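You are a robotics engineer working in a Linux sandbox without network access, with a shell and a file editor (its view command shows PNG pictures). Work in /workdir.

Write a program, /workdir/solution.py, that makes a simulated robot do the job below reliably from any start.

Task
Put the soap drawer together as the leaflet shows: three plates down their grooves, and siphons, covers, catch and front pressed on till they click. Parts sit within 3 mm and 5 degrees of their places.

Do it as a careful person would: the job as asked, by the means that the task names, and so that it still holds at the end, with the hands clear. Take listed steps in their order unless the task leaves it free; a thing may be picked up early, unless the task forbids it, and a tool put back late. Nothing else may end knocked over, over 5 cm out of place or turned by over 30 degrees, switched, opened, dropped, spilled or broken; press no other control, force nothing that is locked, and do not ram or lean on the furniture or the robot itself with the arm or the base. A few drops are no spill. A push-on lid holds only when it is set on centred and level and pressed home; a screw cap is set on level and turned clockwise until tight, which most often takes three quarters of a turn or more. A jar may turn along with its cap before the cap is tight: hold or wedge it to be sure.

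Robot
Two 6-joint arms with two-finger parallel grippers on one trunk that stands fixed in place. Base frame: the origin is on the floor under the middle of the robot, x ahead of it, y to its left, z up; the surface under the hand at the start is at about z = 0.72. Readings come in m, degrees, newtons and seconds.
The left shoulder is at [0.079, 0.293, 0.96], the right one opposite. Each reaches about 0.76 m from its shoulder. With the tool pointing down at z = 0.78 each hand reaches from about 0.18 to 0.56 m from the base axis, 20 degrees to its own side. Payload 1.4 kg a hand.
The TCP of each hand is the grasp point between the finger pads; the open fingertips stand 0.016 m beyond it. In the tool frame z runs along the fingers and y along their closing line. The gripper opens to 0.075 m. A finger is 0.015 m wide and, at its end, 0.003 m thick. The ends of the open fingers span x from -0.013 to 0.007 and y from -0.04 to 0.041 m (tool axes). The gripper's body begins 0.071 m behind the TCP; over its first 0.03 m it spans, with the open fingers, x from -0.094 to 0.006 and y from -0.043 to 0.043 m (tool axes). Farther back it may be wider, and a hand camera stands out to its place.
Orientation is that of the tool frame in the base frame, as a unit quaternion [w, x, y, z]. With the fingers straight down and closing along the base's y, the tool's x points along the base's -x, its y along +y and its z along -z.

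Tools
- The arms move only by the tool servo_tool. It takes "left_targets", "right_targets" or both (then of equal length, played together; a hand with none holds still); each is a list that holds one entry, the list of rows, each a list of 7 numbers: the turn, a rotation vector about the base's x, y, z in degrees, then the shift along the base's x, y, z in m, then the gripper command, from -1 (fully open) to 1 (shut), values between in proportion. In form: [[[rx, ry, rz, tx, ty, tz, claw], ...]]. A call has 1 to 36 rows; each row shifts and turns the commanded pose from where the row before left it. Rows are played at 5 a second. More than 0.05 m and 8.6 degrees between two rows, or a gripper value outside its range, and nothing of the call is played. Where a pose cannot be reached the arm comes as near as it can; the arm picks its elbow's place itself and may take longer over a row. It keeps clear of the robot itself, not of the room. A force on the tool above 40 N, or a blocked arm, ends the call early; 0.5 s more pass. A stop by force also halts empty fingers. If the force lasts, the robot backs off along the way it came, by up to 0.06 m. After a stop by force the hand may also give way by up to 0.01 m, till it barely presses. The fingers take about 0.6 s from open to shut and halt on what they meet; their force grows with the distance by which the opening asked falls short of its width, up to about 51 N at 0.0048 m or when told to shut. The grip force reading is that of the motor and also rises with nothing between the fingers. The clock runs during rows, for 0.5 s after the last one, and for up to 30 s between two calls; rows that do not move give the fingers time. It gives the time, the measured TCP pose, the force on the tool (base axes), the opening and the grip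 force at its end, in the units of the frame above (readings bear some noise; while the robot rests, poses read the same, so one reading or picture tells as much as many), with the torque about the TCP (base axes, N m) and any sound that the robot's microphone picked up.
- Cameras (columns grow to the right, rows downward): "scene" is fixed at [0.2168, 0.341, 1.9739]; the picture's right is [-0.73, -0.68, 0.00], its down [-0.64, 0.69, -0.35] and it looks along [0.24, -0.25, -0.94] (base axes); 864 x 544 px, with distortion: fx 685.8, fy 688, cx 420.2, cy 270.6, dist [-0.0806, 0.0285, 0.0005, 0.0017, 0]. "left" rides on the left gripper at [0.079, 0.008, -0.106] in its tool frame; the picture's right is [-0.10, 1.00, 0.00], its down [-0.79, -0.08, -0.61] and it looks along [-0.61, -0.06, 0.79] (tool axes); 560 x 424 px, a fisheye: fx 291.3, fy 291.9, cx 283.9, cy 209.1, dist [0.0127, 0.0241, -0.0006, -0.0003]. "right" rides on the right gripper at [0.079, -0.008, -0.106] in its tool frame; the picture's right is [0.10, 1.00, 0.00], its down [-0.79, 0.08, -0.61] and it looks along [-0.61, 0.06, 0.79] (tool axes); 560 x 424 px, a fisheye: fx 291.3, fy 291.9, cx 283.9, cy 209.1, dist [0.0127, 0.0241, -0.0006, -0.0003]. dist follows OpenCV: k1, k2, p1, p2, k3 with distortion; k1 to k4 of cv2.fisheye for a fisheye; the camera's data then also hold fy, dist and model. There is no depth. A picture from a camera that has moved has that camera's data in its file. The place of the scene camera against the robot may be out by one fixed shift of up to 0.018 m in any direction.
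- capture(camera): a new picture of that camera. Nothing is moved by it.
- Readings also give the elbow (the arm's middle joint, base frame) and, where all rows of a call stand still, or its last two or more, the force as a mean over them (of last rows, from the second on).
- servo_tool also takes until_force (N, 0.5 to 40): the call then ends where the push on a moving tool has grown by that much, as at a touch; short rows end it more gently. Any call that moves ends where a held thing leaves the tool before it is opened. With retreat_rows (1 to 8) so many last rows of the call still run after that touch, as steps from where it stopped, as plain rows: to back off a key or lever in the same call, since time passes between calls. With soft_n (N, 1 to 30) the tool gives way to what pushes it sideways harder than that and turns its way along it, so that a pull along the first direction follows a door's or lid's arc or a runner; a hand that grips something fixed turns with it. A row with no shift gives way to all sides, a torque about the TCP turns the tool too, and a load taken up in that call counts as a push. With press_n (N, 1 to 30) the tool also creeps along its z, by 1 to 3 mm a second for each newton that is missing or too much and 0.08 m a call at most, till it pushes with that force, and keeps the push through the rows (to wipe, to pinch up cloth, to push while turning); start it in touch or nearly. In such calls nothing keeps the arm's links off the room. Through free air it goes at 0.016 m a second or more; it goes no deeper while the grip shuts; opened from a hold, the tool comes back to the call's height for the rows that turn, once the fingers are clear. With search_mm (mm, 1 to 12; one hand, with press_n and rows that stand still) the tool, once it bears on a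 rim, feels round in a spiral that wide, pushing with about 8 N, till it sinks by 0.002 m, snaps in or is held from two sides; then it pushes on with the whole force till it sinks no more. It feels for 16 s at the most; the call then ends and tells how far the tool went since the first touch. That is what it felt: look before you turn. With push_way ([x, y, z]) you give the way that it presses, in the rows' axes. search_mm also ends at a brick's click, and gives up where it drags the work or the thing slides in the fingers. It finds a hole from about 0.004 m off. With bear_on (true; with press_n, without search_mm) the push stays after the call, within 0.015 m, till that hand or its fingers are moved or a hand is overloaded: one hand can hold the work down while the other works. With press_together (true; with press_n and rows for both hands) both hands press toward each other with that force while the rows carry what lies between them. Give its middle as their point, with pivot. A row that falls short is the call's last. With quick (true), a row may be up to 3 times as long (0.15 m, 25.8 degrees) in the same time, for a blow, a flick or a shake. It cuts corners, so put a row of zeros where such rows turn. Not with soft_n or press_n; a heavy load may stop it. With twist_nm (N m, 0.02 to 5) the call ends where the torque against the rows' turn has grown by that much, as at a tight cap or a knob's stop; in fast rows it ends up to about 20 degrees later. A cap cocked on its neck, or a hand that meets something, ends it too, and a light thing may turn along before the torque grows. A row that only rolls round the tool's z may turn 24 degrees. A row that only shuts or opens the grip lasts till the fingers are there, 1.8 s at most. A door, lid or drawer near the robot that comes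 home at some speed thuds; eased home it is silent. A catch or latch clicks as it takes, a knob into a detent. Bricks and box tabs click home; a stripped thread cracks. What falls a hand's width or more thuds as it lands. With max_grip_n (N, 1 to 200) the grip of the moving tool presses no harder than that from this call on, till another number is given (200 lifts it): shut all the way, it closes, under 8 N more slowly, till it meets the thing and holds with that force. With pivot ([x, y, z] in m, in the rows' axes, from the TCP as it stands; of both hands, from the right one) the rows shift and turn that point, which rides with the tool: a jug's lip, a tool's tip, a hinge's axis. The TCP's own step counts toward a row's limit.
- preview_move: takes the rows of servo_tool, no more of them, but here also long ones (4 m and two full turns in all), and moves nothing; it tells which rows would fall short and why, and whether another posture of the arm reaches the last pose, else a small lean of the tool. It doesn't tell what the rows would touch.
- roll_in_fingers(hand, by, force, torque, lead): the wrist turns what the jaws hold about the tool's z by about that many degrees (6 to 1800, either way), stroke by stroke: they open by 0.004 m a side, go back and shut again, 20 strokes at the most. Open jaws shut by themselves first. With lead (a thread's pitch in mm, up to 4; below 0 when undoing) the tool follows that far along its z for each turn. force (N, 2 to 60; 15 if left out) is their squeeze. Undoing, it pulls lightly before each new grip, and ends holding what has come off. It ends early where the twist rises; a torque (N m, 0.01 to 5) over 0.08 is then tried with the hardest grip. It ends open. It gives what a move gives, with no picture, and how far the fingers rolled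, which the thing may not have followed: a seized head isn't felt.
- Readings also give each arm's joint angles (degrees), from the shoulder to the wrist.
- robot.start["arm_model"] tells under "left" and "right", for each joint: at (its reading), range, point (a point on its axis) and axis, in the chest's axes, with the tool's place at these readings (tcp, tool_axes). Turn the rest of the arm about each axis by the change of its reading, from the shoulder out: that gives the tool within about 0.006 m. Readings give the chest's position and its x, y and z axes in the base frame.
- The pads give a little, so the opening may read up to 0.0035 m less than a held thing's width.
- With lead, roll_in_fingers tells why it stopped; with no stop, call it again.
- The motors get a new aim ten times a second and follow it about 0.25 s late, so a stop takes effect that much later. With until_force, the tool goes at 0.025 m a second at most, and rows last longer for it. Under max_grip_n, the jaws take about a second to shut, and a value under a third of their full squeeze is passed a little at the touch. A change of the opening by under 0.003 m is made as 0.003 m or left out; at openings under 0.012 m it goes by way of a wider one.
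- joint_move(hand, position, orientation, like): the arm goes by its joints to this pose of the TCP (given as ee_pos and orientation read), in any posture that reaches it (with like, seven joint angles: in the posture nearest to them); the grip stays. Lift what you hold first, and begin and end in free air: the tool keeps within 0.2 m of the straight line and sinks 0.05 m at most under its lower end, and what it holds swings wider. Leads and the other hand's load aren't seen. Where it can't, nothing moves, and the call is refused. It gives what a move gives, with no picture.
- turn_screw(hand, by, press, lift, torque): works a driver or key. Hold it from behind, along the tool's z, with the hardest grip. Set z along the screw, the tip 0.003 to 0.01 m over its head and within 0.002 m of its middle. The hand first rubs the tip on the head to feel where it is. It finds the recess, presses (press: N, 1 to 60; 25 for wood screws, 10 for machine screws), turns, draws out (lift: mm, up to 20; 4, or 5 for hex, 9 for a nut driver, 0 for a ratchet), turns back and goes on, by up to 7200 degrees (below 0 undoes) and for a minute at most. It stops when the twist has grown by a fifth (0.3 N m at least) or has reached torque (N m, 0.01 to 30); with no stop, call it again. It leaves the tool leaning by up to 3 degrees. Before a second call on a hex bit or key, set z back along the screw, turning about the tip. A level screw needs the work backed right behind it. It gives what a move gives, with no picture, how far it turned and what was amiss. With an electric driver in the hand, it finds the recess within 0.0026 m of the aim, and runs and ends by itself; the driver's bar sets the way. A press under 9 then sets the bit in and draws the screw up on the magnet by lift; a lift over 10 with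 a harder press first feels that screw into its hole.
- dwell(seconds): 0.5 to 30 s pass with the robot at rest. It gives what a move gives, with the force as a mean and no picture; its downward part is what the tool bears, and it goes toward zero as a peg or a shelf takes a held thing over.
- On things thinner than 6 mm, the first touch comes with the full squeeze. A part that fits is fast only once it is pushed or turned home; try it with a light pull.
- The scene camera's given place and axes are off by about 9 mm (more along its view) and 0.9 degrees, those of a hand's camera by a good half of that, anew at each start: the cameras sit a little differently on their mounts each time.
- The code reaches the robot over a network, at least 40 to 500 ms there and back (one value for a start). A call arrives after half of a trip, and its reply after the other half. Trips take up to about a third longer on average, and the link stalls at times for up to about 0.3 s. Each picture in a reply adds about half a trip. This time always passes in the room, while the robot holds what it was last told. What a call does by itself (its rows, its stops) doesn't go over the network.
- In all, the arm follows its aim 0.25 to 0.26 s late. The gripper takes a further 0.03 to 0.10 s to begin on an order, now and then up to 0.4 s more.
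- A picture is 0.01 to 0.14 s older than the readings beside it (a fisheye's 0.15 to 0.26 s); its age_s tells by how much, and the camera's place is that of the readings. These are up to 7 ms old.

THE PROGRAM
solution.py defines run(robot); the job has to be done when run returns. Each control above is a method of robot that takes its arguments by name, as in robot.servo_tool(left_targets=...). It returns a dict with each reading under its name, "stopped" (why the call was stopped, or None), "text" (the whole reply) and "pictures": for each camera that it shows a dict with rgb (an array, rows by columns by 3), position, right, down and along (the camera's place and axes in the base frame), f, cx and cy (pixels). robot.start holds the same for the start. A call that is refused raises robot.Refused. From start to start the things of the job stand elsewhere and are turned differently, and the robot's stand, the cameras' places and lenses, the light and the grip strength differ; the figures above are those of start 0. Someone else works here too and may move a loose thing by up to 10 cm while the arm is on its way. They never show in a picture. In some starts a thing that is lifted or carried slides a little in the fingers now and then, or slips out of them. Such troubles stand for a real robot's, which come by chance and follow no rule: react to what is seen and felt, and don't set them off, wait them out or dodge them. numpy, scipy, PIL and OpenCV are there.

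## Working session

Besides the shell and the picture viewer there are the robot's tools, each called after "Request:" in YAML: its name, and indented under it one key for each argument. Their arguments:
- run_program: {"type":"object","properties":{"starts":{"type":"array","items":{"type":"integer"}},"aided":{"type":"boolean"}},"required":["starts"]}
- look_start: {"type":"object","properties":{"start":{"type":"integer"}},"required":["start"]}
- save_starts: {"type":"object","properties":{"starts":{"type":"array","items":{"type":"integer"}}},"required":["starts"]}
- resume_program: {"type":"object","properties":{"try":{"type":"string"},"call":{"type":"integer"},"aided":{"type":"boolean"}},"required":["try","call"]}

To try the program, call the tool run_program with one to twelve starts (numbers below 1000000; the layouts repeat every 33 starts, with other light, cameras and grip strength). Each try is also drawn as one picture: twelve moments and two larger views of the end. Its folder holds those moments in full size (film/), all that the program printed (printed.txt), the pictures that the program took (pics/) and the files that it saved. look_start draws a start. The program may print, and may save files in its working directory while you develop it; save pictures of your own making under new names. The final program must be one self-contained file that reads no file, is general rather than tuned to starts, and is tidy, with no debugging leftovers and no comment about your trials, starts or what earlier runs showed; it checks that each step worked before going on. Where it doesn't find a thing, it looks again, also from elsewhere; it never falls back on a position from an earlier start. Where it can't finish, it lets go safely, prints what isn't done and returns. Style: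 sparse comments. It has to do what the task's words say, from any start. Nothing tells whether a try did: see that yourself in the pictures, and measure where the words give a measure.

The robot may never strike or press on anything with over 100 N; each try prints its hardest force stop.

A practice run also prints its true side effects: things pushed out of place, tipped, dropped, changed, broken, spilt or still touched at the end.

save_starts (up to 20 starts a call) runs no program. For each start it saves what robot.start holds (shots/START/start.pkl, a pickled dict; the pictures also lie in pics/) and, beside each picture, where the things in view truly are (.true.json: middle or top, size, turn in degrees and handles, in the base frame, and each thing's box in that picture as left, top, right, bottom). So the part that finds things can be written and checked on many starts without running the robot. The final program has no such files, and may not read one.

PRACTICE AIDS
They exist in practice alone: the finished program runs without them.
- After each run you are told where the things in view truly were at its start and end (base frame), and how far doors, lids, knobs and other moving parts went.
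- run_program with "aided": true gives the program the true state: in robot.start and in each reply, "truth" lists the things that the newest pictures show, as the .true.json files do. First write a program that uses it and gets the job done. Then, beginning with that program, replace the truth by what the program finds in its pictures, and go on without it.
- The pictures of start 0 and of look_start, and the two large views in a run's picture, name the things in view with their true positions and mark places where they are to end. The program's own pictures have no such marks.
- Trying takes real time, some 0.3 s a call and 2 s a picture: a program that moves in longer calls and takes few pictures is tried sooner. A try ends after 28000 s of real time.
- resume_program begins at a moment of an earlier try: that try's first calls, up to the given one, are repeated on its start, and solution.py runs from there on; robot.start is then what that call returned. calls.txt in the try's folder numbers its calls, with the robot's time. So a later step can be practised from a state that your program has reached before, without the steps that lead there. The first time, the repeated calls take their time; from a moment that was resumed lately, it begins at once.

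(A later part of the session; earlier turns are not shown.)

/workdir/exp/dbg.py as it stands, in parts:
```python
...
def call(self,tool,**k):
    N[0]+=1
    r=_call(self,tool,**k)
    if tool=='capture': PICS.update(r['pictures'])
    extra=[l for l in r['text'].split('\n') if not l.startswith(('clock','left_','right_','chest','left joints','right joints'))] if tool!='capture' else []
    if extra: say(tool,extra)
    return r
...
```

View /workdir/runs/011_start3/film.png

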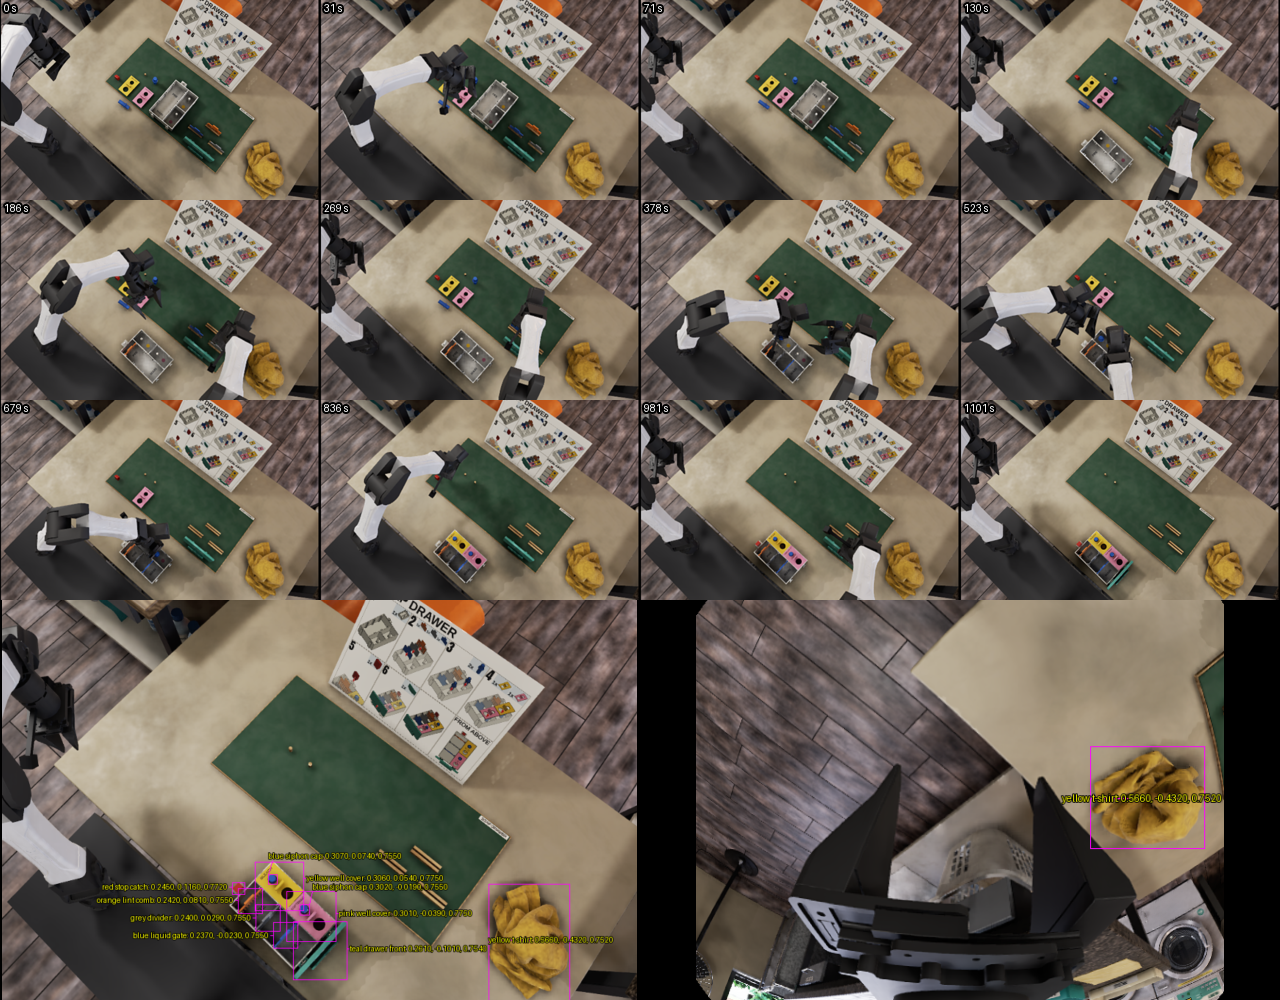

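```bash
cd /workdir; grep -v ' look ' runs/011_start3/log.txt | sed 's/ drawer \[.*\] F/ F/; s/ drawer \[.*//; s/ grip.*//; s/  */ /g; s/\[ /[/g' | cut -c1-210 | head -130
```

```text
[2|7] set_opening left 25.0 -> 25.3
[5|10] set_opening left 75.0 -> 75.0
[7|12] > rest left
[10|18] set_opening right 25.0 -> 25.1
[13|22] set_opening right 75.0 -> 75.0
[15|23] > rest right
[27|47] > rest left
[38|72] > rest right
[39|84] > move_drawer
[39|84] removal right w58 at[-10.5 -37. 43.3] z[0.5, 0.01, -0.87] xz-0.50 room29 | right w58 at[-10.5 -37. 43.3] z[0.03, 0.5, -0.87] xz-0.50 room58[279.7 1.3 720. ] [0. 0. 87.]
[39|84] > pick drawer
[39|84] > rest left
[41|91] set_opening right 74.0 -> 75.0
[44|99] watch [0. 0. 0.] [0. 0. 0.]
[47|102] watch [0. 0. 0.] [0. 0. 0.]
[50|105] watch [0. 0. 0.] [0. 0. 0.]
[53|109] watch [0. 0. 0.] [0. 0. 0.]
[54|113] set_opening right 0.0 -> 57.7
[57|119] watch [0. 0. 0.] [0. 0. 0.] F[-1. 0.6 -4.2]
[57|119] > rest left
[61|130] watch [0. 0. 0.] [0. 0. 0.] F[-0.5 -1.4 -1.3]
[64|135] > release right drawer
[65|136] set_opening right 65.7 -> 65.7
[68|140] watch [0. 0. 0.] [0. 0. 0.]
[68|140] > inspect orange lint comb
[68|140] plan right w28 at[-3.1 0. 64.4] z[0.38, 0.01, -0.92] xz-0.38 room38 | right w28 at[-3.1 0. 64.4] z[0.02, 0.38, -0.93] xz-0.38 room64
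[68|140] > pick orange lint comb
[69|141] set_opening right 44.0 -> 43.7
[72|147] watch [-207.9 -317.5 3.1] [-0.1 -1.1 -86.4]
[75|151] watch [-207.8 -316.9 3.7] [-0. -0.8 -86.6]
[78|154] watch [-207.6 -316.6 3.9] [-0.1 -0.6 -86.8]
[81|156] watch [-207.5 -316.7 3.8] [0.1 -0.6 -86.5]
[83|159] set_opening right 0.0 -> 27.0
[86|165] watch [-208.1 -315.1 41.3] [-0.3 -0.6 -86.6] F[0.5 -0.4 -1.6]
[86|165] plan right w27 at[-2.3 -0.1 64.7] z[0.02, 0.37, -0.93] xz-0.37 room63
[86|165] > insert orange lint comb
[86|165] > rest left
[89|176] set_opening left 75.0 -> 75.0
[93|188] watch [0.4 0.6 62. ] [0. 1.8 -0.3] F[0. 0.1 0.5]
[97|194] watch [-1.3 0.3 47.4] [0.1 0.4 0. ] F[-0.6 1.1 -1. ]
[101|200] watch [-0.1 -0.3 48.8] [-0. -0.3 0. ] F[0.3 1.3 -0.4]
[105|206] watch [0.1 -0.5 36.4] [-0.2 -0.5 -0.1] F[-1. -1.1 0.6]
[109|213] watch [-1.4 -0.3 17.4] [-0.1 1.2 -0.2] F[0.5 0.3 0.9]
[113|220] watch [-1. -0.5 -0.1] [0.2 0.5 0.1] F[0.2 0.7 0.3]
[113|220] > press right orange lint comb
[114|222] push [-0. -0. -6.] F[0.3 2.7 3.9] read [-0.4 -2. -2. ]
[115|224] push [0. 0. 0.] F[-0.6 0.7 -2.4] read [0.3 -1.1 0. ]
[118|228] watch [-1.6 0. -0.2] [0.8 1.1 0.2] F[-0.2 0.1 -1.2]
[118|228] > release right orange lint comb drawer
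[119|230] set_opening right 35.0 -> 35.0
[123|235] watch [-0.7 0.2 -2.4] [0. 0.9 -0.2]
[123|235] truth [('orange lint comb', [0.261, 0.067, 0.755], 0, [0.723, 0.787]), ('white soap drawer', [0.285, 0.002, 0.745], 0, [0.72, 0.77])]
[123|235] > inspect grey divider
[123|235] plan right w28 at[-0.7 0. 62. ] z[0.17, 0.0, -0.98] xz-0.17 room39 | right w28 at[-0.7 0. 62. ] z[0.01, 0.13, -0.99] xz-0.13 room49
[123|235] > pick grey divider
[124|236] set_opening right 44.0 -> 44.0
[127|243] watch [-214.1 -261.8 3.5] [-2.7 -2.9 -87.1]
[130|246] watch [-213.8 -262.1 3. ] [-2.6 -3.1 -87. ]
[133|250] watch [-214.2 -261.8 3. ] [-2.3 -2.9 -86.8]
[136|253] watch [-214.3 -262. 2.9] [-2.6 -3.1 -87. ]
[137|255] set_opening right 0.0 -> 27.0
[140|261] watch [-214. -259.9 40.2] [-1.8 -3.2 -86.7] F[0.5 -1. -1.1]
[140|261] plan right w27 at[0.6 0.1 61.3] z[0.01, 0.13, -0.99] xz-0.13 room48
[140|261] > insert grey divider
[140|261] > rest left
[143|279] set_opening left 75.0 -> 75.0
[147|291] watch [-0.4 -0.5 68.1] [0.3 0.5 -0. ] F[-0.1 0.6 0.8]
[151|297] watch [-0.4 -0.8 48.3] [-0.5 0.4 -0.5] F[0.5 -0.1 1.1]
[155|302] watch [0. 0.4 47.1] [-0.3 0.3 -0.4] F[0.3 0.5 0. ]
[159|308] watch [1. -0.2 37.3] [-1.9 -0.6 -1.3] F[0.6 0.1 0.9]
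[163|316] watch [-0.2 -0.2 18.4] [0.3 -0.4 -0.9] F[-1.6 -1.7 1. ]
[167|324] watch [-0.6 -1.1 8. ] [-1. -0.1 -1.9] F[-2.9 -1.4 13.7]
[167|324] > press right grey divider
[168|326] push [-0. -0. -6.] F[-3.1 -1.5 17.1] read [0.1 -0.5 5.4]
[169|328] push [0. 0. 0.] F[-0.4 0.9 -0.3] read [0.8 -0. 3.5]
[172|332] watch [-1. -0.6 2.9] [-0.6 -0.7 -1.3] F[-0.6 -0.6 0.6]
[172|332] > release right grey divider drawer
[173|334] set_opening right 35.0 -> 35.0
[177|339] watch [-1.3 2.3 -1.3] [1.7 1.6 -2.6]
[177|339] truth [('grey divider', [0.259, 0.014, 0.755], 0, [0.723, 0.787]), ('white soap drawer', [0.287, 0.002, 0.745], 0, [0.72, 0.77])]
[177|339] > inspect blue liquid gate
[177|339] plan right w28 at[-0.7 0. 62. ] z[0.17, -0.0, -0.98] xz-0.17 room27 | right w28 at[-0.7 0. 62. ] z[0.0, 0.13, -0.99] xz-0.13 room54
[177|339] > pick blue liquid gate
[178|341] set_opening right 44.0 -> 44.0
[181|349] watch [-54.8 -253.1 4.2] [-1.9 -2.7 -88.1]
[184|353] watch [-55.2 -252.8 4.2] [-1.6 -2.3 -87.9]
[187|355] watch [-55.1 -252.8 4.2] [-1.5 -2.4 -88. ]
[188|357] set_opening right 0.0 -> 27.1
[191|363] watch [-55. -254.8 43.8] [-4.2 -6. -87.2] F[-0.1 -0.1 -1. ]
[191|363] plan right w27 at[3.3 0.6 59.1] z[0.02, 0.05, -1.0] xz-0.05 room50
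[191|363] > insert blue liquid gate
[191|363] > rest left
[194|381] set_opening left 75.0 -> 75.0
[198|394] watch [-3.1 0. 66.2] [-0.3 3.8 -0.4] F[-1.3 -0.3 0.6]
[202|400] watch [-1.3 1.2 47.2] [-0.3 2.6 -0.2] F[1.1 1.9 0.4]
[206|405] watch [1. -0.3 47.3] [-0.1 0.2 0. ] F[1.2 1.9 -0.3]
[210|410] watch [-0.5 -1.1 48.9] [-0.3 0.1 0.2] F[1.6 2.3 0.2]
[214|415] watch [0.4 -0. 48.7] [-0. -0.1 0.2] F[0.7 1.8 0.5]
[218|422] watch [-0.1 0.3 37.1] [-0. -0. -0.2] F[-0.8 -0.5 0.8]
[222|429] watch [2.2 0.9 19.7] [2.3 -4.8 2.2] F[0.1 0. 0.8]
[226|436] watch [1.9 1.9 2.5] [2. -2.7 1.8] F[0.1 -2.3 11. ]
[226|436] > press right blue liquid gate
[227|438] push [-0. -0. -6.] F[2.6 2.9 12.9] read [-0.5 -0.3 2.1]
[228|439] push [0. 0. 0.] F[-1.1 -1.4 1.8] read [0.6 -0.4 2.8]
[231|443] watch [2. 1.9 2.4] [1.9 -3.2 1.9] F[-0.7 -1.1 2.6]
[231|443] > release right blue liquid gate drawer
[232|446] set_opening right 35.0 -> 35.0
[236|451] watch [2. 1.3 0.9] [0.8 -2.9 0.6]
[236|451] truth [('blue liquid gate', [0.257, -0.038, 0.755], 0, [0.723, 0.787]), ('blue siphon cap', [0.57, 0.19, 0.756], 0, [0.728, 0.785]), ('blue siphon cap', [0.393, 0.23, 0.734], 102, [0.713, 0.755]), ('w
[236|451] > inspect back siphon
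[236|451] > rest right
[243|471] plan left w17 at[0. 0. 54.] z[-0.01, 0.0, -1.0] xz0.00 room23 | left w17 at[0. 0. 54.] z[-0.0, 0.0, -1.0] xz0.00 room51
[243|471] > pick back siphon
[244|473] set_opening left 33.0 -> 33.4
[247|478] watch [185.2 -207.7 6.3] [0.1 0.1 -0. ]
[250|482] watch [183.6 -208.3 6.5] [0. 0. -0.]
[253|485] watch [183.6 -208. 6.4] [-0.1 -0.3 -0. ]
[256|489] watch [183.7 -207.4 6.8] [-0.3 -0.2 -0. ]
[259|492] watch [182.9 -207.9 6.3] [-0.4 -0.5 -0. ]
[261|495] set_opening left 0.0 -> 15.7
[264|500] watch [184.2 -205.7 46.3] [-0.4 -0. -0. ] F[-1.4 1.2 -1. ]
[264|501] plan left w16 at[0.4 0.1 51.6] z[-0.01, -0.0, -1.0] xz0.01 room51
[264|501] > insert back siphon
[264|501] > rest right
[267|515] set_opening right 75.0 -> 75.0
[271|528] watch [-2. -2.7 53.1] [-0.4 -0.1 -0. ] F[-0.4 0.6 0.6]
[275|534] watch [-1.3 0.3 39.3] [0.4 0.4 -0. ] F[1.1 -0.9 0.6]
[279|540] watch [-0.5 0.6 38.5] [-0. 0.1 0. ] F[-0.6 1.3 0. ]
[283|546] watch [-0.2 -0.1 37.8] [-0.1 -0.1 -0. ] F[0. -1.2 -0.2]
[287|552] watch [0.1 -0.2 26.3] [0.1 -0.2 0. ] F[-0.3 0.6 1.3]
```

```bash
cd /workdir && cat > tools/lg.sh <<'EOF'
#!/bin/bash
# lg.sh run from to [grep -v pattern]
awk -F'[[|]' -v a=$2 -v b=$3 '$2>=a && $2<=b' runs/$1/log.txt | grep -Ev "${4:- look }" | sed 's/|[0-9]*\]/]/; s/ drawer \[.*\] F/ F/; s/ drawer \[.*//; s/ grip.*//; s/  */ /g; s/\[ /[/g; s/ \]/]/g' | cut -c1-${W:-200}
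EOF
chmod +x tools/lg.sh; tools/lg.sh 011_start3 287 900 ' look |watch \[-?[0-9]{3}|truth|rest|set_op|inspect' | head -150
```

```text
[287] watch [0.1 -0.2 26.3] [0.1 -0.2 0.] F[-0.3 0.6 1.3]
[291] watch [0.2 -0. 20.9] [0.4 -0.1 0.] F[-0.4 1.1 0.5]
[295] watch [0.1 -0.2 17.6] [-0.5 -0.1 -0.] F[-1. 1.6 0.6]
[295] > release left back siphon drawer
[300] watch [0.1 0. 5.7] [0.2 -0. 0.]
[300] > press_anew back siphon
[307] watch [1.5 0.3 4.9] [0.8 0.2 -0.]
[311] watch [3. 0.2 4.3] [0.7 -1.3 0.]
[315] watch [2.8 0.2 4.7] [0.8 -1. 0.]
[316] > press left back siphon
[317] servo_tool ['heard: snap']
[317] push [-0. -0. -6.] F[-1.8 1.2 16.5] read [0.2 1.3 1.5]
[318] push [-0. -0. -12.] F[-0.9 0.7 24.4] read [-1. 0.5 0.7]
[319] push [-0. -0. -18.] F[-1.1 2. 26.5] read [-3.9 2.5 -2.1]
[320] push [-0. -0. -24.] F[-0.6 -1.1 31.2] read [-5.1 4.5 -4.8]
[321] servo_tool ['stops so far: 1, the hardest at 41 N', 'stopped in row 2 (left hand): the force on the tool passed its limit at 41 N (the readings are from after the stop); the commanded pose is no
[321] push [-0. -0. -30.] F[0. 0.5 19.3] read [-0.1 1.7 1.5]
[322] servo_tool ['stops so far: 1, the hardest at 41 N']
[322] push [0. 0. 0.] F[-2.6 1.6 21.4] read [-0.3 1.2 1.]
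[323] dwell ['stops so far: 1, the hardest at 41 N']
[325] watch [1.9 0.5 3.5] [1.7 -0.4 0.] F[-2.3 1.2 21.3]
[325] > release left back siphon drawer
[326] servo_tool ['stops so far: 1, the hardest at 41 N']
[327] servo_tool ['stops so far: 1, the hardest at 41 N']
[328] dwell ['stops so far: 1, the hardest at 41 N']
[330] watch [1.7 0.1 3.6] [0.5 -0.7 0.]
[331] servo_tool ['stops so far: 1, the hardest at 41 N']
[332] servo_tool ['stops so far: 1, the hardest at 41 N']
[333] dwell ['stops so far: 1, the hardest at 41 N']
[335] servo_tool ['stops so far: 1, the hardest at 41 N']
[336] dwell ['stops so far: 1, the hardest at 41 N']
[337] plan left w17 at[-5. 0. 8.3] z[-0.07, 0.07, -1.0] xz0.08 room51 | right w17 at[3.1 0. 56.4] z[-0.37, 0.78, -0.5] xz-0.80 room33 | right w17 at[3.1 0. 56.4] z[0.34, 0.19, -0.92] xz-0.39 room59
[337] > pick front siphon
[338] servo_tool ['stops so far: 1, the hardest at 41 N']
[339] servo_tool ['stops so far: 1, the hardest at 41 N']
[340] servo_tool ['stops so far: 1, the hardest at 41 N']
[341] dwell ['stops so far: 1, the hardest at 41 N']
[342] watch [218.8 -201.3 11.4] [-124.4 20.3 103.1]
[343] servo_tool ['stops so far: 1, the hardest at 41 N']
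[344] dwell ['stops so far: 1, the hardest at 41 N']
[345] watch [208.8 -211.3 10.9] [-122.4 22.6 101.9]
[346] servo_tool ['stops so far: 1, the hardest at 41 N']
[347] dwell ['stops so far: 1, the hardest at 41 N']
[348] watch [235. -182.9 12.] [-127.3 16.4 106.1]
[349] servo_tool ['stops so far: 1, the hardest at 41 N']
[350] servo_tool ['stops so far: 1, the hardest at 41 N']
[351] dwell ['stops so far: 1, the hardest at 41 N']
[352] watch [212.3 -207.3 50.1] [-123.1 21.8 102.4] F[1.4 -0.4 -1.4]
[352] plan right w17 at[3.1 0. 56.4] z[-0.0, 0.82, -0.57] xz-0.82 room45 | right w17 at[3.1 0. 56.4] z[0.34, 0.19, -0.92] xz-0.39 room59
[352] > hand_over front siphon
[353] servo_tool ['stops so far: 1, the hardest at 41 N']
[354] dwell ['stops so far: 1, the hardest at 41 N']
[355] watch [-62. 39.3 80.7] [-2. 31.2 0.6] F[1.2 0.7 1.]
[356] servo_tool ['stops so far: 1, the hardest at 41 N']
[357] servo_tool ['stops so far: 1, the hardest at 41 N']
[358] dwell ['stops so far: 1, the hardest at 41 N']
[360] watch [-63. 40.8 80.8] [-2. 32.3 0.6] F[-0.2 0.1 0.8]
[361] servo_tool ['stops so far: 1, the hardest at 41 N']
[362] dwell ['stops so far: 1, the hardest at 41 N']
[364] watch [-64.5 39.8 80.8] [-2.4 32.8 0.7] F[0.1 1.2 1.9]
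[365] servo_tool ['stops so far: 1, the hardest at 41 N']
[366] dwell ['stops so far: 1, the hardest at 41 N']
[368] watch [-65.8 38.3 81.] [-2.9 33.1 0.9] F[0.6 0.4 1.5]
[369] servo_tool ['stops so far: 1, the hardest at 41 N']
[370] dwell ['stops so far: 1, the hardest at 41 N']
[372] watch [-65.9 37. 81.1] [-3.2 33.4 1.] F[0. 0.3 0.5]
[373] servo_tool ['stops so far: 1, the hardest at 41 N']
[374] dwell ['stops so far: 1, the hardest at 41 N']
[376] watch [-66.6 35. 81.3] [-4.2 33.7 1.3] F[0.9 0.3 1.2]
[377] servo_tool ['stops so far: 1, the hardest at 41 N']
[378] dwell ['stops so far: 1, the hardest at 41 N']
[380] watch [-67.5 33.5 81.2] [-5. 32.6 1.5] F[0.1 0.5 1.8]
[381] servo_tool ['stops so far: 1, the hardest at 41 N']
[382] servo_tool ['stops so far: 1, the hardest at 41 N']
[383] servo_tool ['stops so far: 1, the hardest at 41 N']
[384] servo_tool ['stops so far: 1, the hardest at 41 N']
[385] dwell ['stops so far: 1, the hardest at 41 N']
[387] watch [-68.7 32.5 81.3] [-5.7 33.2 1.7] F[0. -0.2 -0.2]
[387] plan right w15 at[4. 0.2 57.7] z[0.34, 0.2, -0.92] xz-0.39 room59
[387] > insert front siphon
[388] servo_tool ['stops so far: 1, the hardest at 41 N']
[389] servo_tool ['stops so far: 1, the hardest at 41 N']
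[390] servo_tool ['stops so far: 1, the hardest at 41 N']
[391] servo_tool ['stops so far: 1, the hardest at 41 N']
[392] dwell ['stops so far: 1, the hardest at 41 N']
[394] watch [-1.8 0.7 56.7] [-0.1 -0.3 -0.] F[0.1 -0.8 1.8]
[395] servo_tool ['stops so far: 1, the hardest at 41 N']
[396] dwell ['stops so far: 1, the hardest at 41 N']
[398] watch [-0.2 0.1 38.7] [-0.4 1.8 0.] F[-0.4 0.1 1.1]
[399] servo_tool ['stops so far: 1, the hardest at 41 N']
[400] dwell ['stops so far: 1, the hardest at 41 N']
[402] watch [0. -0. 37.1] [0.2 1.1 -0.] F[-1.7 -1.5 -0.5]
[403] servo_tool ['stops so far: 1, the hardest at 41 N']
[404] dwell ['stops so far: 1, the hardest at 41 N']
[406] watch [0.3 -0.4 26.3] [0.2 -1. 0.] F[-1. -3.5 0.5]
[407] servo_tool ['stops so far: 1, the hardest at 41 N']
[408] dwell ['stops so far: 1, the hardest at 41 N']
[410] watch [0.4 0.1 20.9] [-0.1 -0.2 -0.] F[1.3 0.5 -0.3]
[411] servo_tool ['stops so far: 1, the hardest at 41 N']
[412] dwell ['stops so far: 1, the hardest at 41 N']
[414] watch [-0.3 0. 18.8] [-0. 0. 0.] F[-0.2 0.1 1.6]
[414] > release right front siphon drawer
[415] servo_tool ['stops so far: 1, the hardest at 41 N']
[416] servo_tool ['stops so far: 1, the hardest at 41 N']
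[417] dwell ['stops so far: 1, the hardest at 41 N']
[419] watch [-0.2 -0.2 5.8] [-0.5 0.1 0.]
[419] > press_anew front siphon
[420] servo_tool ['stops so far: 1, the hardest at 41 N']
[421] servo_tool ['stops so far: 1, the hardest at 41 N']
[422] servo_tool ['stops so far: 1, the hardest at 41 N']
[423] servo_tool ['stops so far: 1, the hardest at 41 N']
[424] dwell ['stops so far: 1, the hardest at 41 N']
[426] watch [2.6 -0. 6.5] [0.3 -1.4 0.]
[427] servo_tool ['stops so far: 1, the hardest at 41 N']
[428] dwell ['stops so far: 1, the hardest at 41 N']
[430] watch [3.4 -0.2 7.4] [0.1 -2.1 0.]
[431] servo_tool ['stops so far: 1, the hardest at 41 N']
[432] dwell ['stops so far: 1, the hardest at 41 N']
[434] watch [3.3 -0.3 7.4] [-0.3 -1.9 -0.]
[435] servo_tool ['stops so far: 1, the hardest at 41 N']
[435] > press left front siphon
[436] servo_tool ['heard: snap', 'stops so far: 1, the hardest at 41 N']
[436] push [-0. -0. -6.] F[-1.4 1.6 25.1] read [-0.9 2.6 1.9]
[437] servo_tool ['stops so far: 1, the hardest at 41 N']
[437] push [-0. -0. -12.] F[0.4 -0.7 28.] read [-3.5 4.4 -2.4]
[438] servo_tool ['stops so far: 1, the hardest at 41 N']
[438] push [-0. -0. -18.] F[0.7 -0.9 36.1] read [-4.1 5.4 -4.6]
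[439] servo_tool ['stops so far: 2, the hardest at 43 N', 'stopped in row 2 (left hand): the force on the tool passed its limit at 43 N (the readings are from after the stop); the commanded pose is no
[439] push [-0. -0. -24.] F[-0.1 2. 14.9] read [-0. 0.9 3.8]
[440] servo_tool ['stops so far: 2, the hardest at 43 N']
[440] push [0. 0. 0.] F[-1.8 4. 23.] read [-0.5 0.7 2.8]
[441] dwell ['stops so far: 2, the hardest at 43 N']
[443] watch [3.4 1. 6.4] [1.4 -1.8 0.] F[-2.1 3.3 23.4]
[443] > release left front siphon drawer
[444] servo_tool ['stops so far: 2, the hardest at 43 N']
[445] servo_tool ['stops so far: 2, the hardest at 43 N']
[446] dwell ['stops so far: 2, the hardest at 43 N']
[448] watch [3.2 0.1 6.5] [0.3 -1.3 0.]
[449] servo_tool ['stops so far: 2, the hardest at 43 N']
[450] servo_tool ['stops so far: 2, the hardest at 43 N']
[451] dwell ['stops so far: 2, the hardest at 43 N']
[453] servo_tool ['stops so far: 2, the hardest at 43 N']
[454] dwell ['stops so far: 2, the hardest at 43 N']
[455] plan left w5 at[-1.5 1. 27.9] z[-0.0, -0.14, -0.99] xz-0.14 room33 | left w5 at[-1.5 1. 27.9] z[0.13, -0.0, -0.99] xz-0.13 room56
[455] > pick yellow cover
[456] servo_tool ['stops so far: 2, the hardest at 43 N']
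[457] servo_tool ['stops so far: 2, the hardest at 43 N']
[458] servo_tool ['stops so far: 2, the hardest at 43 N']
[459] dwell ['stops so far: 2, the hardest at 43 N']
[460] watch [239.4 -145.7 -35.] [-0.2 0.3 -87.4]
```

```bash
cd /workdir && sed -i "s/('clock','left_'/('stops so far','clock','left_'/" exp/dbg.py && sed -i "s/^awk \(.*\) | grep -Ev/awk \1 | grep -v \"\\\\['stops so far[^']*'\\\\]\" | grep -Ev/" tools/lg.sh && cat tools/lg.sh | tail -1 | cut -c1-150; W=110 tools/lg.sh 011_start3 460 900 ' look |watch \[-?[0-9]{3}|truth|rest|set_op|inspect|plan' | head -150; grep truth runs/011_start3/log.txt | tail -6 | cut -c1-330
```

```text
awk -F'[[|]' -v a=$2 -v b=$3 '$2>=a && $2<=b' runs/$1/log.txt | grep -v "\['stops so far[^']*'\]" | grep -Ev "${4:- look }" | sed 's/|[0-9]*\]/]/; s/ 
[460] watch [239.4 -145.7 -35.] [-0.2 0.3 -87.4]
[463] watch [239.4 -145.5 -34.8] [0. 0.2 -87.4]
[466] watch [239.4 -145.2 -34.5] [-0.1 0.1 -87.3]
[469] watch [239.2 -145.2 -34.5] [-0.1 0.2 -87.4]
[472] watch [239. -144.7 -34.5] [-0.2 0. -87.3]
[477] watch [239.1 -144.1 5.5] [0.5 1. -87.1] F[0.4 0.8 -0.9]
[477] > insert yellow cover
[484] watch [5. 6. 25.6] [1.5 0.6 -0.2] F[-0.1 0.1 0.5]
[488] watch [0.2 0.7 14.4] [-0. -0.2 0.1] F[-2. 0.8 0.3]
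[492] watch [-0.5 -0.2 15.1] [-0.2 -0. 0.1] F[-0.5 1.4 0.]
[496] watch [-0.3 0.5 3.] [-0. 0.3 -0.3] F[0.4 -0.5 1.1]
[500] watch [-0.3 0.2 1.2] [0.2 0.8 -0.1] F[1. -0.1 -0.4]
[504] watch [-0.5 0. 0.8] [0.2 0.1 0.2] F[-1.7 1.9 2.1]
[504] > press left yellow cover
[505] servo_tool ['heard: snap', 'stops so far: 2, the hardest at 43 N']
[505] push [-0. -0. -6.] F[1.7 -3.7 21.9] read [-2.1 3.2 -3.6]
[506] push [-0. -0. -12.] F[1.7 -0.1 27.6] read [-3.8 4.2 -6.1]
[507] push [-0. -0. -18.] F[4.4 -2.1 32.8] read [-4.1 5.7 -8.5]
[508] servo_tool ['stops so far: 3, the hardest at 43 N', 'stopped in row 2 (left hand): the force on the tool
[508] push [-0. -0. -24.] F[0.2 0.5 17.8] read [-1.1 1.4 -2.]
[509] push [0. 0. 0.] F[-1.2 3.3 13.2] read [-0.7 0.8 -2.]
[512] watch [-0.5 0.5 0.] [0.5 0.6 0.4] F[-1. 2.2 12.6]
[512] > release left yellow cover drawer
[517] watch [-0.4 0.5 0.4] [0.5 0.3 0.5]
[517] > press_anew yellow cover
[524] watch [0.8 0.6 0.4] [0.9 0.5 -0.1]
[528] watch [1. 0.3 0.7] [0.6 0.3 -0.1]
[532] watch [0.5 0.2 -0.2] [0.7 0.8 -0.1]
[536] watch [0.4 0.3 -0.4] [0.8 0.9 -0.2]
[537] > press left yellow cover
[538] push [-0. -0. -6.] F[1.1 0.1 22.7] read [-2. 1.3 -2.8]
[539] push [-0. -0. -12.] F[-1. 0.8 27.9] read [-3.2 3.8 -5.6]
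[540] push [-0. -0. -18.] F[-1.2 0.9 30.6] read [-4.8 5.3 -8.9]
[541] servo_tool ['stops so far: 4, the hardest at 43 N', 'stopped in row 2 (left hand): the force on the tool
[541] push [-0. -0. -24.] F[-1.8 1.6 18.7] read [-1.3 0.8 -2.1]
[542] push [0. 0. 0.] F[-3.6 2.3 10.3] read [0.5 1.5 -2.]
[545] watch [0.4 0.3 -0.3] [0.9 0.7 -0.2] F[-2.9 2.6 11.]
[545] > release left yellow cover drawer
[550] watch [0.8 0.3 0.3] [0.6 0.5 -0.1]
[557] > pick pink cover
[562] watch [239.6 -153. -36.9] [-0.6 0.8 -88.3]
[565] watch [239.6 -152.8 -37.1] [-0.5 1. -88.3]
[568] watch [239.4 -152.9 -37.2] [-0.3 0.8 -88.3]
[571] watch [239.2 -152.7 -37.2] [-0.5 0.9 -88.3]
[574] watch [238.9 -153. -37.3] [-0.5 1.1 -88.5]
[577] watch [238.9 -152.8 -37.2] [-0.3 1.1 -88.4]
[582] watch [240.5 -152.6 0.1] [-0. 2. -88.6] F[0.3 -0.3 -1.9]
[582] > insert pink cover
[589] watch [6.9 8. 24.1] [2.2 0.8 0.1] F[-0.6 -0.4 0.5]
[593] watch [0.9 -1.3 15.9] [-0.2 -0.3 0.1] F[-1.6 2.7 0.7]
[597] watch [0.3 -0.8 15.3] [-0.5 -0.2 0.2] F[0.6 0. 1.5]
[601] watch [-0.2 0.5 14.9] [-0.2 -0.2 0.1] F[1. -2.9 -0.7]
[605] watch [-1.3 0.6 5.3] [0.6 -0.3 0.6] F[-1.1 1.1 -0.3]
[609] watch [-0.2 -0.1 1.7] [-0.1 0.2 0.2] F[-1.4 1.6 2.5]
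[613] watch [-0.3 -0. 1.5] [-0.1 0.7 -0.3] F[1.1 -2.6 6.3]
[613] > press left pink cover
[614] push [-0. -0. -6.] F[1.7 -2.4 21.8] read [-2.4 2. -1.1]
[615] push [-0. -0. -12.] F[0.1 -1.1 27.] read [-3.7 4. -4.1]
[616] servo_tool ['heard: snap', 'stops so far: 4, the hardest at 43 N']
[616] push [-0. -0. -18.] F[-0.6 0.3 30.6] read [-4.9 5.6 -9.6]
[617] servo_tool ["left hand out of reach, approached as far as the arm can: row 2 (row 2: the arm would meet 
[617] push [-0. -0. -24.] F[0.1 -3. 31.1] read [-5.2 5.6 -9.7]
[618] push [0. 0. 0.] F[-1.4 -1. 22.5] read [-3.3 3.8 -4.6]
[621] watch [-0.4 0.6 1.] [0.7 0.8 -0.6] F[-2.7 -1.2 22.8]
[621] > release left pink cover drawer
[626] watch [-0.7 0.9 1.4] [0.9 0.5 -0.4]
[626] > press_anew pink cover
[634] watch [-1.1 0.1 0.3] [-0.2 -0.4 -0.4]
[638] watch [-0.8 -0.4 1.] [-0.5 0.1 -0.5]
[642] watch [-0.8 -0.3 1.3] [-0. 0.3 -0.8]
[646] watch [-0.6 0.3 0.7] [1.1 -0.6 -0.7]
[650] watch [-0.7 0.3 0.5] [0.9 -0.6 -0.6]
[654] watch [-0.5 0.3 0.6] [1.3 -0.8 -1.]
[655] > press left pink cover
[656] push [-0. -0. -6.] F[10.7 -1. 33.] read [-6.8 5.3 -7.9]
[657] servo_tool ['stops so far: 5, the hardest at 43 N', 'stopped in row 2 (left hand): the force on the tool
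[657] push [-0. -0. -12.] F[2.7 2.3 17.7] read [-3.7 0.5 0.]
[658] push [0. 0. 0.] F[-4.4 3.3 13.] read [0.5 1.2 -1.8]
[661] watch [-0.7 0. 1.4] [1.5 0.4 -0.8] F[-2.8 2.7 12.5]
[661] > release left pink cover drawer
[666] watch [-0.8 -0.6 1.4] [-0.1 0.6 -0.4]
[673] > pick red catch
[678] watch [229.6 -215.3 -26.3] [-0.3 -0.1 -87.1]
[681] watch [229.3 -215.3 -25.9] [-0.6 0.3 -87.2]
[684] watch [229.4 -215.3 -25.6] [-0.5 0. -87.6]
[687] watch [229.4 -215.3 -26.] [-0.5 -0.1 -87.7]
[690] watch [229.5 -215.3 -25.7] [-0.5 -0.2 -87.6]
[693] watch [229.6 -215.2 -25.9] [-0.4 -0.2 -87.4]
[698] watch [229.3 -214.1 10.6] [-0.3 -0.1 -87.7] F[-0.4 0.4 -1.5]
[698] > insert red catch
[705] watch [5.7 5.7 24.3] [0. 1.9 -0.6] F[0. 1.1 1.]
[709] watch [0. 0.7 18.2] [0.5 0.7 0.] F[-0.6 0.5 0.1]
[713] watch [0.5 -0.1 17.3] [0.4 0.1 -0.2] F[0.6 0.8 0.]
[717] watch [0.1 -0.2 5.9] [0.2 -0.3 -0.1] F[-0.7 -0.7 2.3]
[721] watch [0.1 -0. 2.2] [-0.4 0. 0.4] F[-0.6 0.8 0.9]
[725] watch [-0.1 0.2 0.] [0.3 -0.3 -0.4] F[-1.5 1.3 0.8]
[725] > release left red catch drawer
[730] watch [0.3 -0.1 -0.2] [-0.7 -0.5 0.7]
[730] > press_anew red catch
[738] watch [-0.8 0.2 -3.9] [-1. 1.6 0.5]
[742] watch [-0.3 0.5 -5.9] [0.1 0.9 -0.7]
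[746] watch [-0.3 0.3 -5.6] [0. 1.8 -1.3]
[750] watch [-0.1 0.3 -1.5] [-0.4 1.8 -1.4]
[754] watch [0.6 0.1 -1.8] [-1. 1.4 -1.3]
[758] watch [0.2 0.1 -1.9] [-0.8 1.8 -1.7]
[760] > press right red catch
[761] push [-0. -0. -6.] F[2.1 2.6 6.2] read [0.8 -1.5 -3.]
[762] push [-0. -0. -12.] F[-2. -1.1 11.7] read [0.7 -2.3 -4.5]
[763] servo_tool ['heard: snap', 'stops so far: 5, the hardest at 43 N']
[763] push [-0. -0. -18.] F[1.9 3.4 17.6] read [-0.8 -2.3 -6.3]
[764] push [-0. -0. -24.] F[1.4 1.2 26.6] read [-1.3 -4.9 -8.7]
[765] push [-0. -0. -30.] F[-0.4 -1.3 29.4] read [-1.8 -7.2 -13.6]
[766] push [0. 0. 0.] F[-1.8 -2.8 -0.6] read [1. -1.9 -2.2]
[769] watch [0.4 -0.3 -1.7] [-0.5 -1. -3.2] F[0.2 1.1 -1.7]
[769] > release right red catch drawer
[774] watch [0.2 -0.2 -1.8] [-0.7 -0.3 -1.4]
[781] > pick teal front
[786] watch [-51.2 -191.2 12.3] [-0.9 0.2 -87.1]
[789] watch [-51.2 -191.5 12.6] [-1.1 0.4 -87.]
[792] watch [-51.3 -192.1 12.9] [-1. 0.2 -87.]
[796] watch [-50.6 -191.3 51.2] [-0.9 0.1 -87.4] F[0. -0.5 -2.]
[796] > insert teal front
[803] watch [0.3 -1.1 69.2] [-0.9 -0.1 -0.6] F[-0.7 -0.2 -0.9]
[807] watch [0.2 0.9 52.2] [-0.2 0.3 0.3] F[0.2 -0.1 0.5]
[811] watch [0.3 1. 52.3] [-0.2 0.2 0.3] F[0.3 -0.5 0.4]
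[815] watch [0.6 0.6 51.1] [-0. 0. 0.2] F[-2. -0.9 -0.8]
[819] watch [2. -1.1 52.] [-0.2 -0.2 0.2] F[-2.4 -0.7 -0.8]
[823] watch [1.3 -0.5 52.1] [0.2 -0.2 -0.2] F[1.1 1.4 -1.4]
[827] watch [-0.1 1.2 51.6] [0.3 -0.1 -0.2] F[2. 1.3 -0.8]
[831] watch [0.6 -0.5 52.3] [-0.1 0.1 -0.2] F[0.2 0.5 -1.3]
[835] watch [0.6 -0.7 50.] [-0. -0.3 -0.2] F[2.5 -2.7 25.2]
[839] watch [-2.8 0.5 55.3] [-0.2 -0.1 -0.1] F[0.2 -0.2 -2.6]
[843] watch [0.5 -0.4 54.] [-0.2 -0.1 -0.1] F[-0.4 -2.4 -0.4]
[847] watch [0.4 -0.3 52.6] [0.1 0.2 -0.1] F[-1.9 -1.7 -0.7]
[851] watch [0.6 -0.5 50.] [-0.1 0.3 -0.1] F[1.9 -2.5 25.1]
[855] watch [-1.7 -0.4 56.5] [-0.2 0.5 -0.] F[0.4 0.1 -1.5]
[859] watch [-0.3 0.1 52.8] [-0.1 0.3 0.] F[-0.4 -0.7 0.6]
[863] watch [-0.2 -0.5 35.8] [-0.3 1. -0.1] F[-1.3 -0.9 1.]
[867] watch [-1. 0.7 18.] [0.1 1.3 -0.4] F[-2.4 -1.1 0.8]
[871] watch [-1.6 0.6 1.6] [0.4 1.5 -0.9] F[-0.4 0.9 6.4]
[871] > press right teal front
[872] push [-0. -0. -6.] F[-1.9 -0.8 4.4] read [0.5 -0.8 -1.3]
[873] push [-0. -0. -12.] F[-0.2 2.6 6.4] read [0.9 -0.8 -2.1]
[874] servo_tool ['heard: snap', 'stops so far: 5, the hardest at 43 N']
[874] push [-0. -0. -18.] F[2.9 3.4 13.4] read [0.9 -1.4 -2.9]
[875] push [-0. -0. -24.] F[-0.7 2.2 21.] read [0.9 -1.6 -3.4]
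[876] push [-0. -0. -30.] F[-0.5 2.2 27.4] read [-0.7 -2.6 -4.5]
[877] push [0. 0. 0.] F[1.5 1.6 -3.6] read [0.3 -2.4 -0.4]
[880] watch [-1.7 -1.1 -0.3] [-1.6 2.5 -0.7] F[1.4 0.9 -4.8]
[880] > release right teal front drawer
[330|618] truth [('blue liquid gate', [0.256, -0.038, 0.755], 0, [0.723, 0.787]), ('blue siphon cap', [0.324, 0.061, 0.755], 0, [0.727, 0.784]), ('blue siphon cap', [0.393, 0.23, 0.734], 102, [0.713, 0.755]), ('white soap drawer', [0.285, 0.002, 0.745], 0, [0.72, 0.77])]
[448|843] truth [('blue liquid gate', [0.253, -0.037, 0.755], 0, [0.723, 0.787]), ('blue siphon cap', [0.322, 0.061, 0.755], 0, [0.727, 0.784]), ('blue siphon cap', [0.318, -0.032, 0.755], 0, [0.727, 0.784]), ('white soap drawer', [0.282, 0.003, 0.745], 0, [0.72, 0.77])]
[550|1011] truth [('yellow well cover', [0.319, 0.043, 0.775], 0, [0.762, 0.787]), ('white soap drawer', [0.281, 0.004, 0.745], 0, [0.72, 0.77]), ('yellow t-shirt', [0.566, -0.432, 0.752], None, None)]
[666|1209] truth [('pink well cover', [0.301, -0.033, 0.775], 0, [0.762, 0.787]), ('white soap drawer', [0.266, 0.022, 0.745], 0, [0.72, 0.77])]
[774|1396] truth [('red stop catch', [0.243, 0.12, 0.772], 0, [0.756, 0.787]), ('white soap drawer', [0.266, 0.02, 0.745], 0, [0.72, 0.77])]
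[895|1653] truth [('teal drawer front', [0.261, -0.101, 0.754], 0, [0.72, 0.788])]
```

```bash
cd /workdir && grep -h -m1 'stopped in row' runs/011_start3/log.txt; grep -h -m1 'would meet' runs/011_start3/log.txt;  W=130 tools/lg.sh 011_start0 85 900 ' look |watch \[-?[0-9]{3}|watch \[[-0-9.]* *-?[0-9]{3}|truth|rest|set_op|inspect|plan|push' | head -150
```

```text
[321|606] servo_tool ['stops so far: 1, the hardest at 41 N', 'stopped in row 2 (left hand): the force on the tool passed its limit at 41 N (the readings are from after the stop); the commanded pose is now the measured one']
[617|1125] servo_tool ["left hand out of reach, approached as far as the arm can: row 2 (row 2: the arm would meet the robot's body; short by 0.005 m and 1.0 degrees)", 'stops so far: 4, the hardest at 43 N']
[94] > insert orange lint comb
[101] watch [0.2 2.2 61.8] [-0.9 1.7 0.] F[0.1 -0.4 1.3]
[105] watch [-1.2 -0.2 48.4] [0.2 -0. 0.5] F[0.4 2. 0.7]
[109] watch [-0.9 -0.4 48.6] [0.2 0.1 0.6] F[-1.6 -1.5 0.4]
[113] watch [0. -1.3 47.8] [0.1 -0.3 0.] F[1.5 1.8 -0.4]
[117] watch [0.5 0.4 48.3] [0.1 -0.3 -0.] F[1.8 2.4 -0.7]
[121] watch [-0.6 0.5 37.5] [0.2 -0. -0.] F[-0.3 -1.9 1.]
[125] watch [-0.3 0.4 17.2] [-0. -0.2 -0.1] F[0.7 0.2 0.7]
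[129] watch [1.4 0.8 -0.1] [1. -3.6 1.4] F[-0.2 0.4 1.]
[129] > press right orange lint comb
[134] watch [1.7 1.7 -0.2] [1.5 -3.9 1.9] F[-0.1 -1.4 -0.2]
[134] > release right orange lint comb drawer
[139] watch [4.2 -0.6 -3.2] [-0.1 -4.6 -0.1]
[139] > pick grey divider
[163] > insert grey divider
[170] watch [-0.8 -1.8 65.9] [-1.6 0.6 3.6] F[-0.4 -0.1 1.3]
[174] watch [-1.4 -0.2 48.8] [1. -0.4 1.9] F[0.2 -0.1 1.]
[178] watch [-1.7 -1.1 49.7] [1. -0.6 1.7] F[0.5 -0.8 0.8]
[182] watch [-0.9 -0.7 51.9] [0.5 -1.1 2.4] F[-1.2 -3.1 -0.3]
[186] watch [-1.6 1.5 52.2] [3. -1. 1.2] F[-0.7 -2.6 2.6]
[190] watch [-1.9 3.7 53.4] [3.8 -0.1 0.9] F[-0.1 -2.5 10.7]
[194] watch [-1.9 4.8 54.4] [1.8 0.1 0.5] F[1.7 1.6 19.6]
[198] watch [-1.8 5. 55.3] [2.8 -0.6 0.5] F[-0.6 -1.4 25.4]
[200] servo_tool ['stops so far: 1, the hardest at 46 N', 'stopped in row 4 (right hand): the force on the tool passed its limit a
[203] watch [-4.1 7.8 54.2] [-0.6 0.3 -3.8] F[-1.6 -2. 14.1]
[207] watch [-3.5 7.9 54.2] [0.6 0.8 -3.] F[-1.4 -3.3 0.7]
[211] watch [-2.3 8.1 53.6] [1.5 1.2 -0.5] F[-2.4 -0.5 9.9]
[215] watch [-2.1 8.2 53.2] [1.6 0.6 -0.2] F[-1.3 1.1 19.]
[219] watch [-2. 7.6 52.6] [1. 0.5 0.1] F[-2.1 0.8 25.]
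[223] watch [-2.2 6.2 52.2] [-0.5 0.6 0.1] F[-4.8 0.1 28.6]
[227] watch [-2.2 5.2 51.3] [-0.7 0.5 0.3] F[-4. 0.3 29.7]
[231] watch [-2. 4.9 50.7] [1.5 -0.3 0.6] F[-3.5 -0.2 30.2]
[235] watch [-1.9 4.9 50.9] [2. -0.3 1.] F[-3.8 -1.6 29.8]
[237] servo_tool ['stops so far: 2, the hardest at 48 N', 'stopped in row 3 (right hand): the force on the tool passed its limit a
[240] watch [-6. 12.1 45.5] [-1.7 3.4 -6.] F[-1.3 -1. 13.]
[244] watch [-5. 6.3 49.9] [-1.6 1.5 -4.3] F[-2.7 -4.1 1.1]
[248] watch [-1.6 -3.2 50.9] [1.3 -0.1 3.7] F[-1.1 -1.5 0.]
[252] watch [-2.2 -2.6 50.5] [1.8 -1. 2.] F[-1.1 -2.4 1.3]
[256] watch [-3.2 -1.3 52.4] [1.2 0.2 1.] F[-0.5 -3. 6.1]
[260] watch [-3.1 -0.7 53.8] [1.2 -0.1 0.9] F[0. -2.1 9.8]
[264] watch [-3.2 0.1 54.5] [0.1 0. 0.4] F[-0.2 -0.5 16.3]
[268] watch [-3.4 -0.1 54.9] [-0.1 0.3 0.3] F[1.2 0.4 23.8]
[272] watch [-3.4 -0.2 55.2] [-0.4 0.8 0.9] F[-0.3 -2.1 29.7]
[274] servo_tool ['stops so far: 3, the hardest at 48 N', 'stopped in row 4 (right hand): the force on the tool passed its limit a
[277] watch [-5.5 -0.2 44.8] [-2.7 4. -5.1] F[0.5 -0.9 3.1]
[281] watch [-4.7 -0.4 49.5] [-3.6 3.3 -5.2] F[0.4 0.2 -0.7]
[285] watch [-0.6 0.9 47.7] [-0.3 1.4 0.3] F[0.4 -0.5 0.3]
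[289] watch [0.3 0.2 46.9] [-1.6 0.6 1.] F[1.6 3.7 -0.4]
[293] watch [0.3 -0.8 51.4] [-1.4 -0.5 0.7] F[0.4 1.7 -0.9]
[297] watch [0.6 -0.3 51.8] [0.2 -0.5 1.3] F[-1.9 -2. 0.3]
[301] watch [0.2 0. 35.3] [2.2 -0.2 0.6] F[0. 0.8 0.4]
[305] watch [1.6 0.8 31.3] [1.1 -0.9 -1.4] F[-0.6 -1.2 26.4]
[305] > press right grey divider
[306] servo_tool ['stops so far: 4, the hardest at 48 N', 'stopped in row 5 (right hand): the force on the tool passed its limit a
[307] servo_tool ['stops so far: 5, the hardest at 48 N', 'stopped in row 6 (right hand): the force on the tool passed its limit a
[310] watch [0.9 1.5 31.2] [3.3 -2. 0.3] F[1. -1.6 14.]
[310] > release right grey divider drawer
[315] TROUBLE the grey divider is not where it should be
[317] > pick blue liquid gate
[321] watch [-63.4 -262.1 6.4] [-2.3 -3.2 -86.9]
[324] watch [-63.7 -262.1 6.4] [-2.2 -2.9 -87.2]
[327] watch [-63.8 -261.8 6.5] [-2. -3. -86.8]
[330] watch [-63.9 -262. 6.2] [-1.7 -2.2 -87.5]
[333] watch [-64.1 -262.5 6.2] [-2.2 -2.8 -87.2]
[337] watch [-62.7 -265.8 45.4] [-5.2 -9.2 -85.1] F[-0.5 0.5 -1.]
[337] > insert blue liquid gate
[344] watch [-8.8 1.7 55.1] [-2. 8.5 -2.3] F[-0.1 -0.5 1.1]
[348] watch [0.2 0.9 48.2] [-0.2 0.5 0.4] F[1.2 1.5 -0.1]
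[352] watch [0.1 0.9 48.8] [0. -0. 0.4] F[-1.5 -1. 0.2]
[356] watch [1.3 -0.5 49.5] [0. -0.5 0.1] F[-1.3 -1.3 0.1]
[360] watch [0.5 0.2 49.] [0.2 -0.1 -0.3] F[0.7 1.9 -0.5]
[364] watch [-0.3 -0.2 37.1] [0.2 0.3 -0.4] F[1.1 0.6 0.1]
[368] watch [4.6 0.5 16.8] [0.9 -7.2 0.5] F[0.1 -0.3 1.1]
[372] watch [4.2 0.3 2.6] [0.8 -5.2 0.4] F[-0.9 -3.3 7.6]
[372] > press right blue liquid gate
[377] watch [4.2 1.2 -0.] [1.5 -5.4 0.6] F[0.1 -2. 20.4]
[377] > release right blue liquid gate drawer
[382] watch [0.1 2.8 -2.2] [2.5 -0.6 -0.9]
[389] > pick back siphon
[408] servo_tool ['left hand out of reach, approached as far as the arm can: row 1 (row 1: the arm is stretched; short by 0.003 m 
[412] > hand_over back siphon
[415] watch [5.1 -13.3 153.2] [-158.7 -3.7 -20.7] F[0. 0. 1.3]
[420] watch [4.4 -13.7 153.2] [-158.8 -3.8 -22.1] F[-0.8 0.1 0.9]
[424] watch [3.7 -13.8 153.2] [-159. -3.9 -22.5] F[-1.3 -1.2 0.9]
[428] watch [3.7 -13.7 153.4] [-159.3 -3.8 -22.3] F[0. 0.3 1.8]
[432] watch [3.6 -13.5 153.5] [-159.3 -3.8 -22.7] F[-0.3 0.8 0.8]
[436] watch [3.8 -13.5 153.6] [-159.5 -3.7 -22.] F[-1.1 0. 0.3]
[442] watch [3.1 -14.2 153.2] [-159. -4.1 -24.] F[0. 1. 0.]
[442] > hand_over back siphon
[469] > insert back siphon
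[476] watch [-1.4 1.8 56.] [-1.2 0.2 0.] F[0. -0.9 -0.1]
[480] watch [-0.2 0.3 37.4] [0.1 -0.6 0.] F[0. -0.3 0.7]
[484] watch [0.3 -0.2 25.9] [-0. 0.6 0.] F[0.1 -0.1 1.1]
[488] watch [0.6 0. 21.] [0.3 0.1 -0.] F[-0.9 0. -0.6]
[492] watch [0.1 -0.3 18.1] [0.2 -0.1 0.] F[-0.8 2.2 0.7]
[492] > release left back siphon drawer
[497] watch [0.3 -0.4 5.9] [-0. -0.4 -0.]
[497] > press_anew back siphon
[505] watch [-1. -0.3 7.1] [0. -0.9 0.]
[509] watch [-1.6 -0.6 8.7] [-0.1 -1.4 -0.]
[513] watch [-2.2 -0.7 9.7] [-0. -1.7 -0.]
[517] watch [-2.5 -0.8 9.3] [-0.2 -1.7 -0.]
[521] watch [-1.7 -0.5 8.] [-0.2 -0.7 -0.]
[525] watch [-1.9 -0.6 8.3] [-0.2 -1.5 -0.]
[527] > press right back siphon
[528] servo_tool ['heard: snap', 'stops so far: 5, the hardest at 48 N']
[531] servo_tool ['stops so far: 6, the hardest at 48 N', 'stopped in row 2 (right hand): the force on the tool passed its limit a
[535] watch [0.6 0.4 3.8] [0.8 -1.8 0.] F[-2.6 -4.1 18.1]
[535] > release right back siphon drawer
[540] watch [-0.5 -0.1 5.5] [-0.1 -2.7 -0.]
[547] > pick front siphon
[569] > insert front siphon
[571] servo_tool ["left hand out of reach, approached as far as the arm can: row 27 (row 27: the arm would meet the robot's body; 
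[571] TROUBLE the left arm was stopped on its way
```

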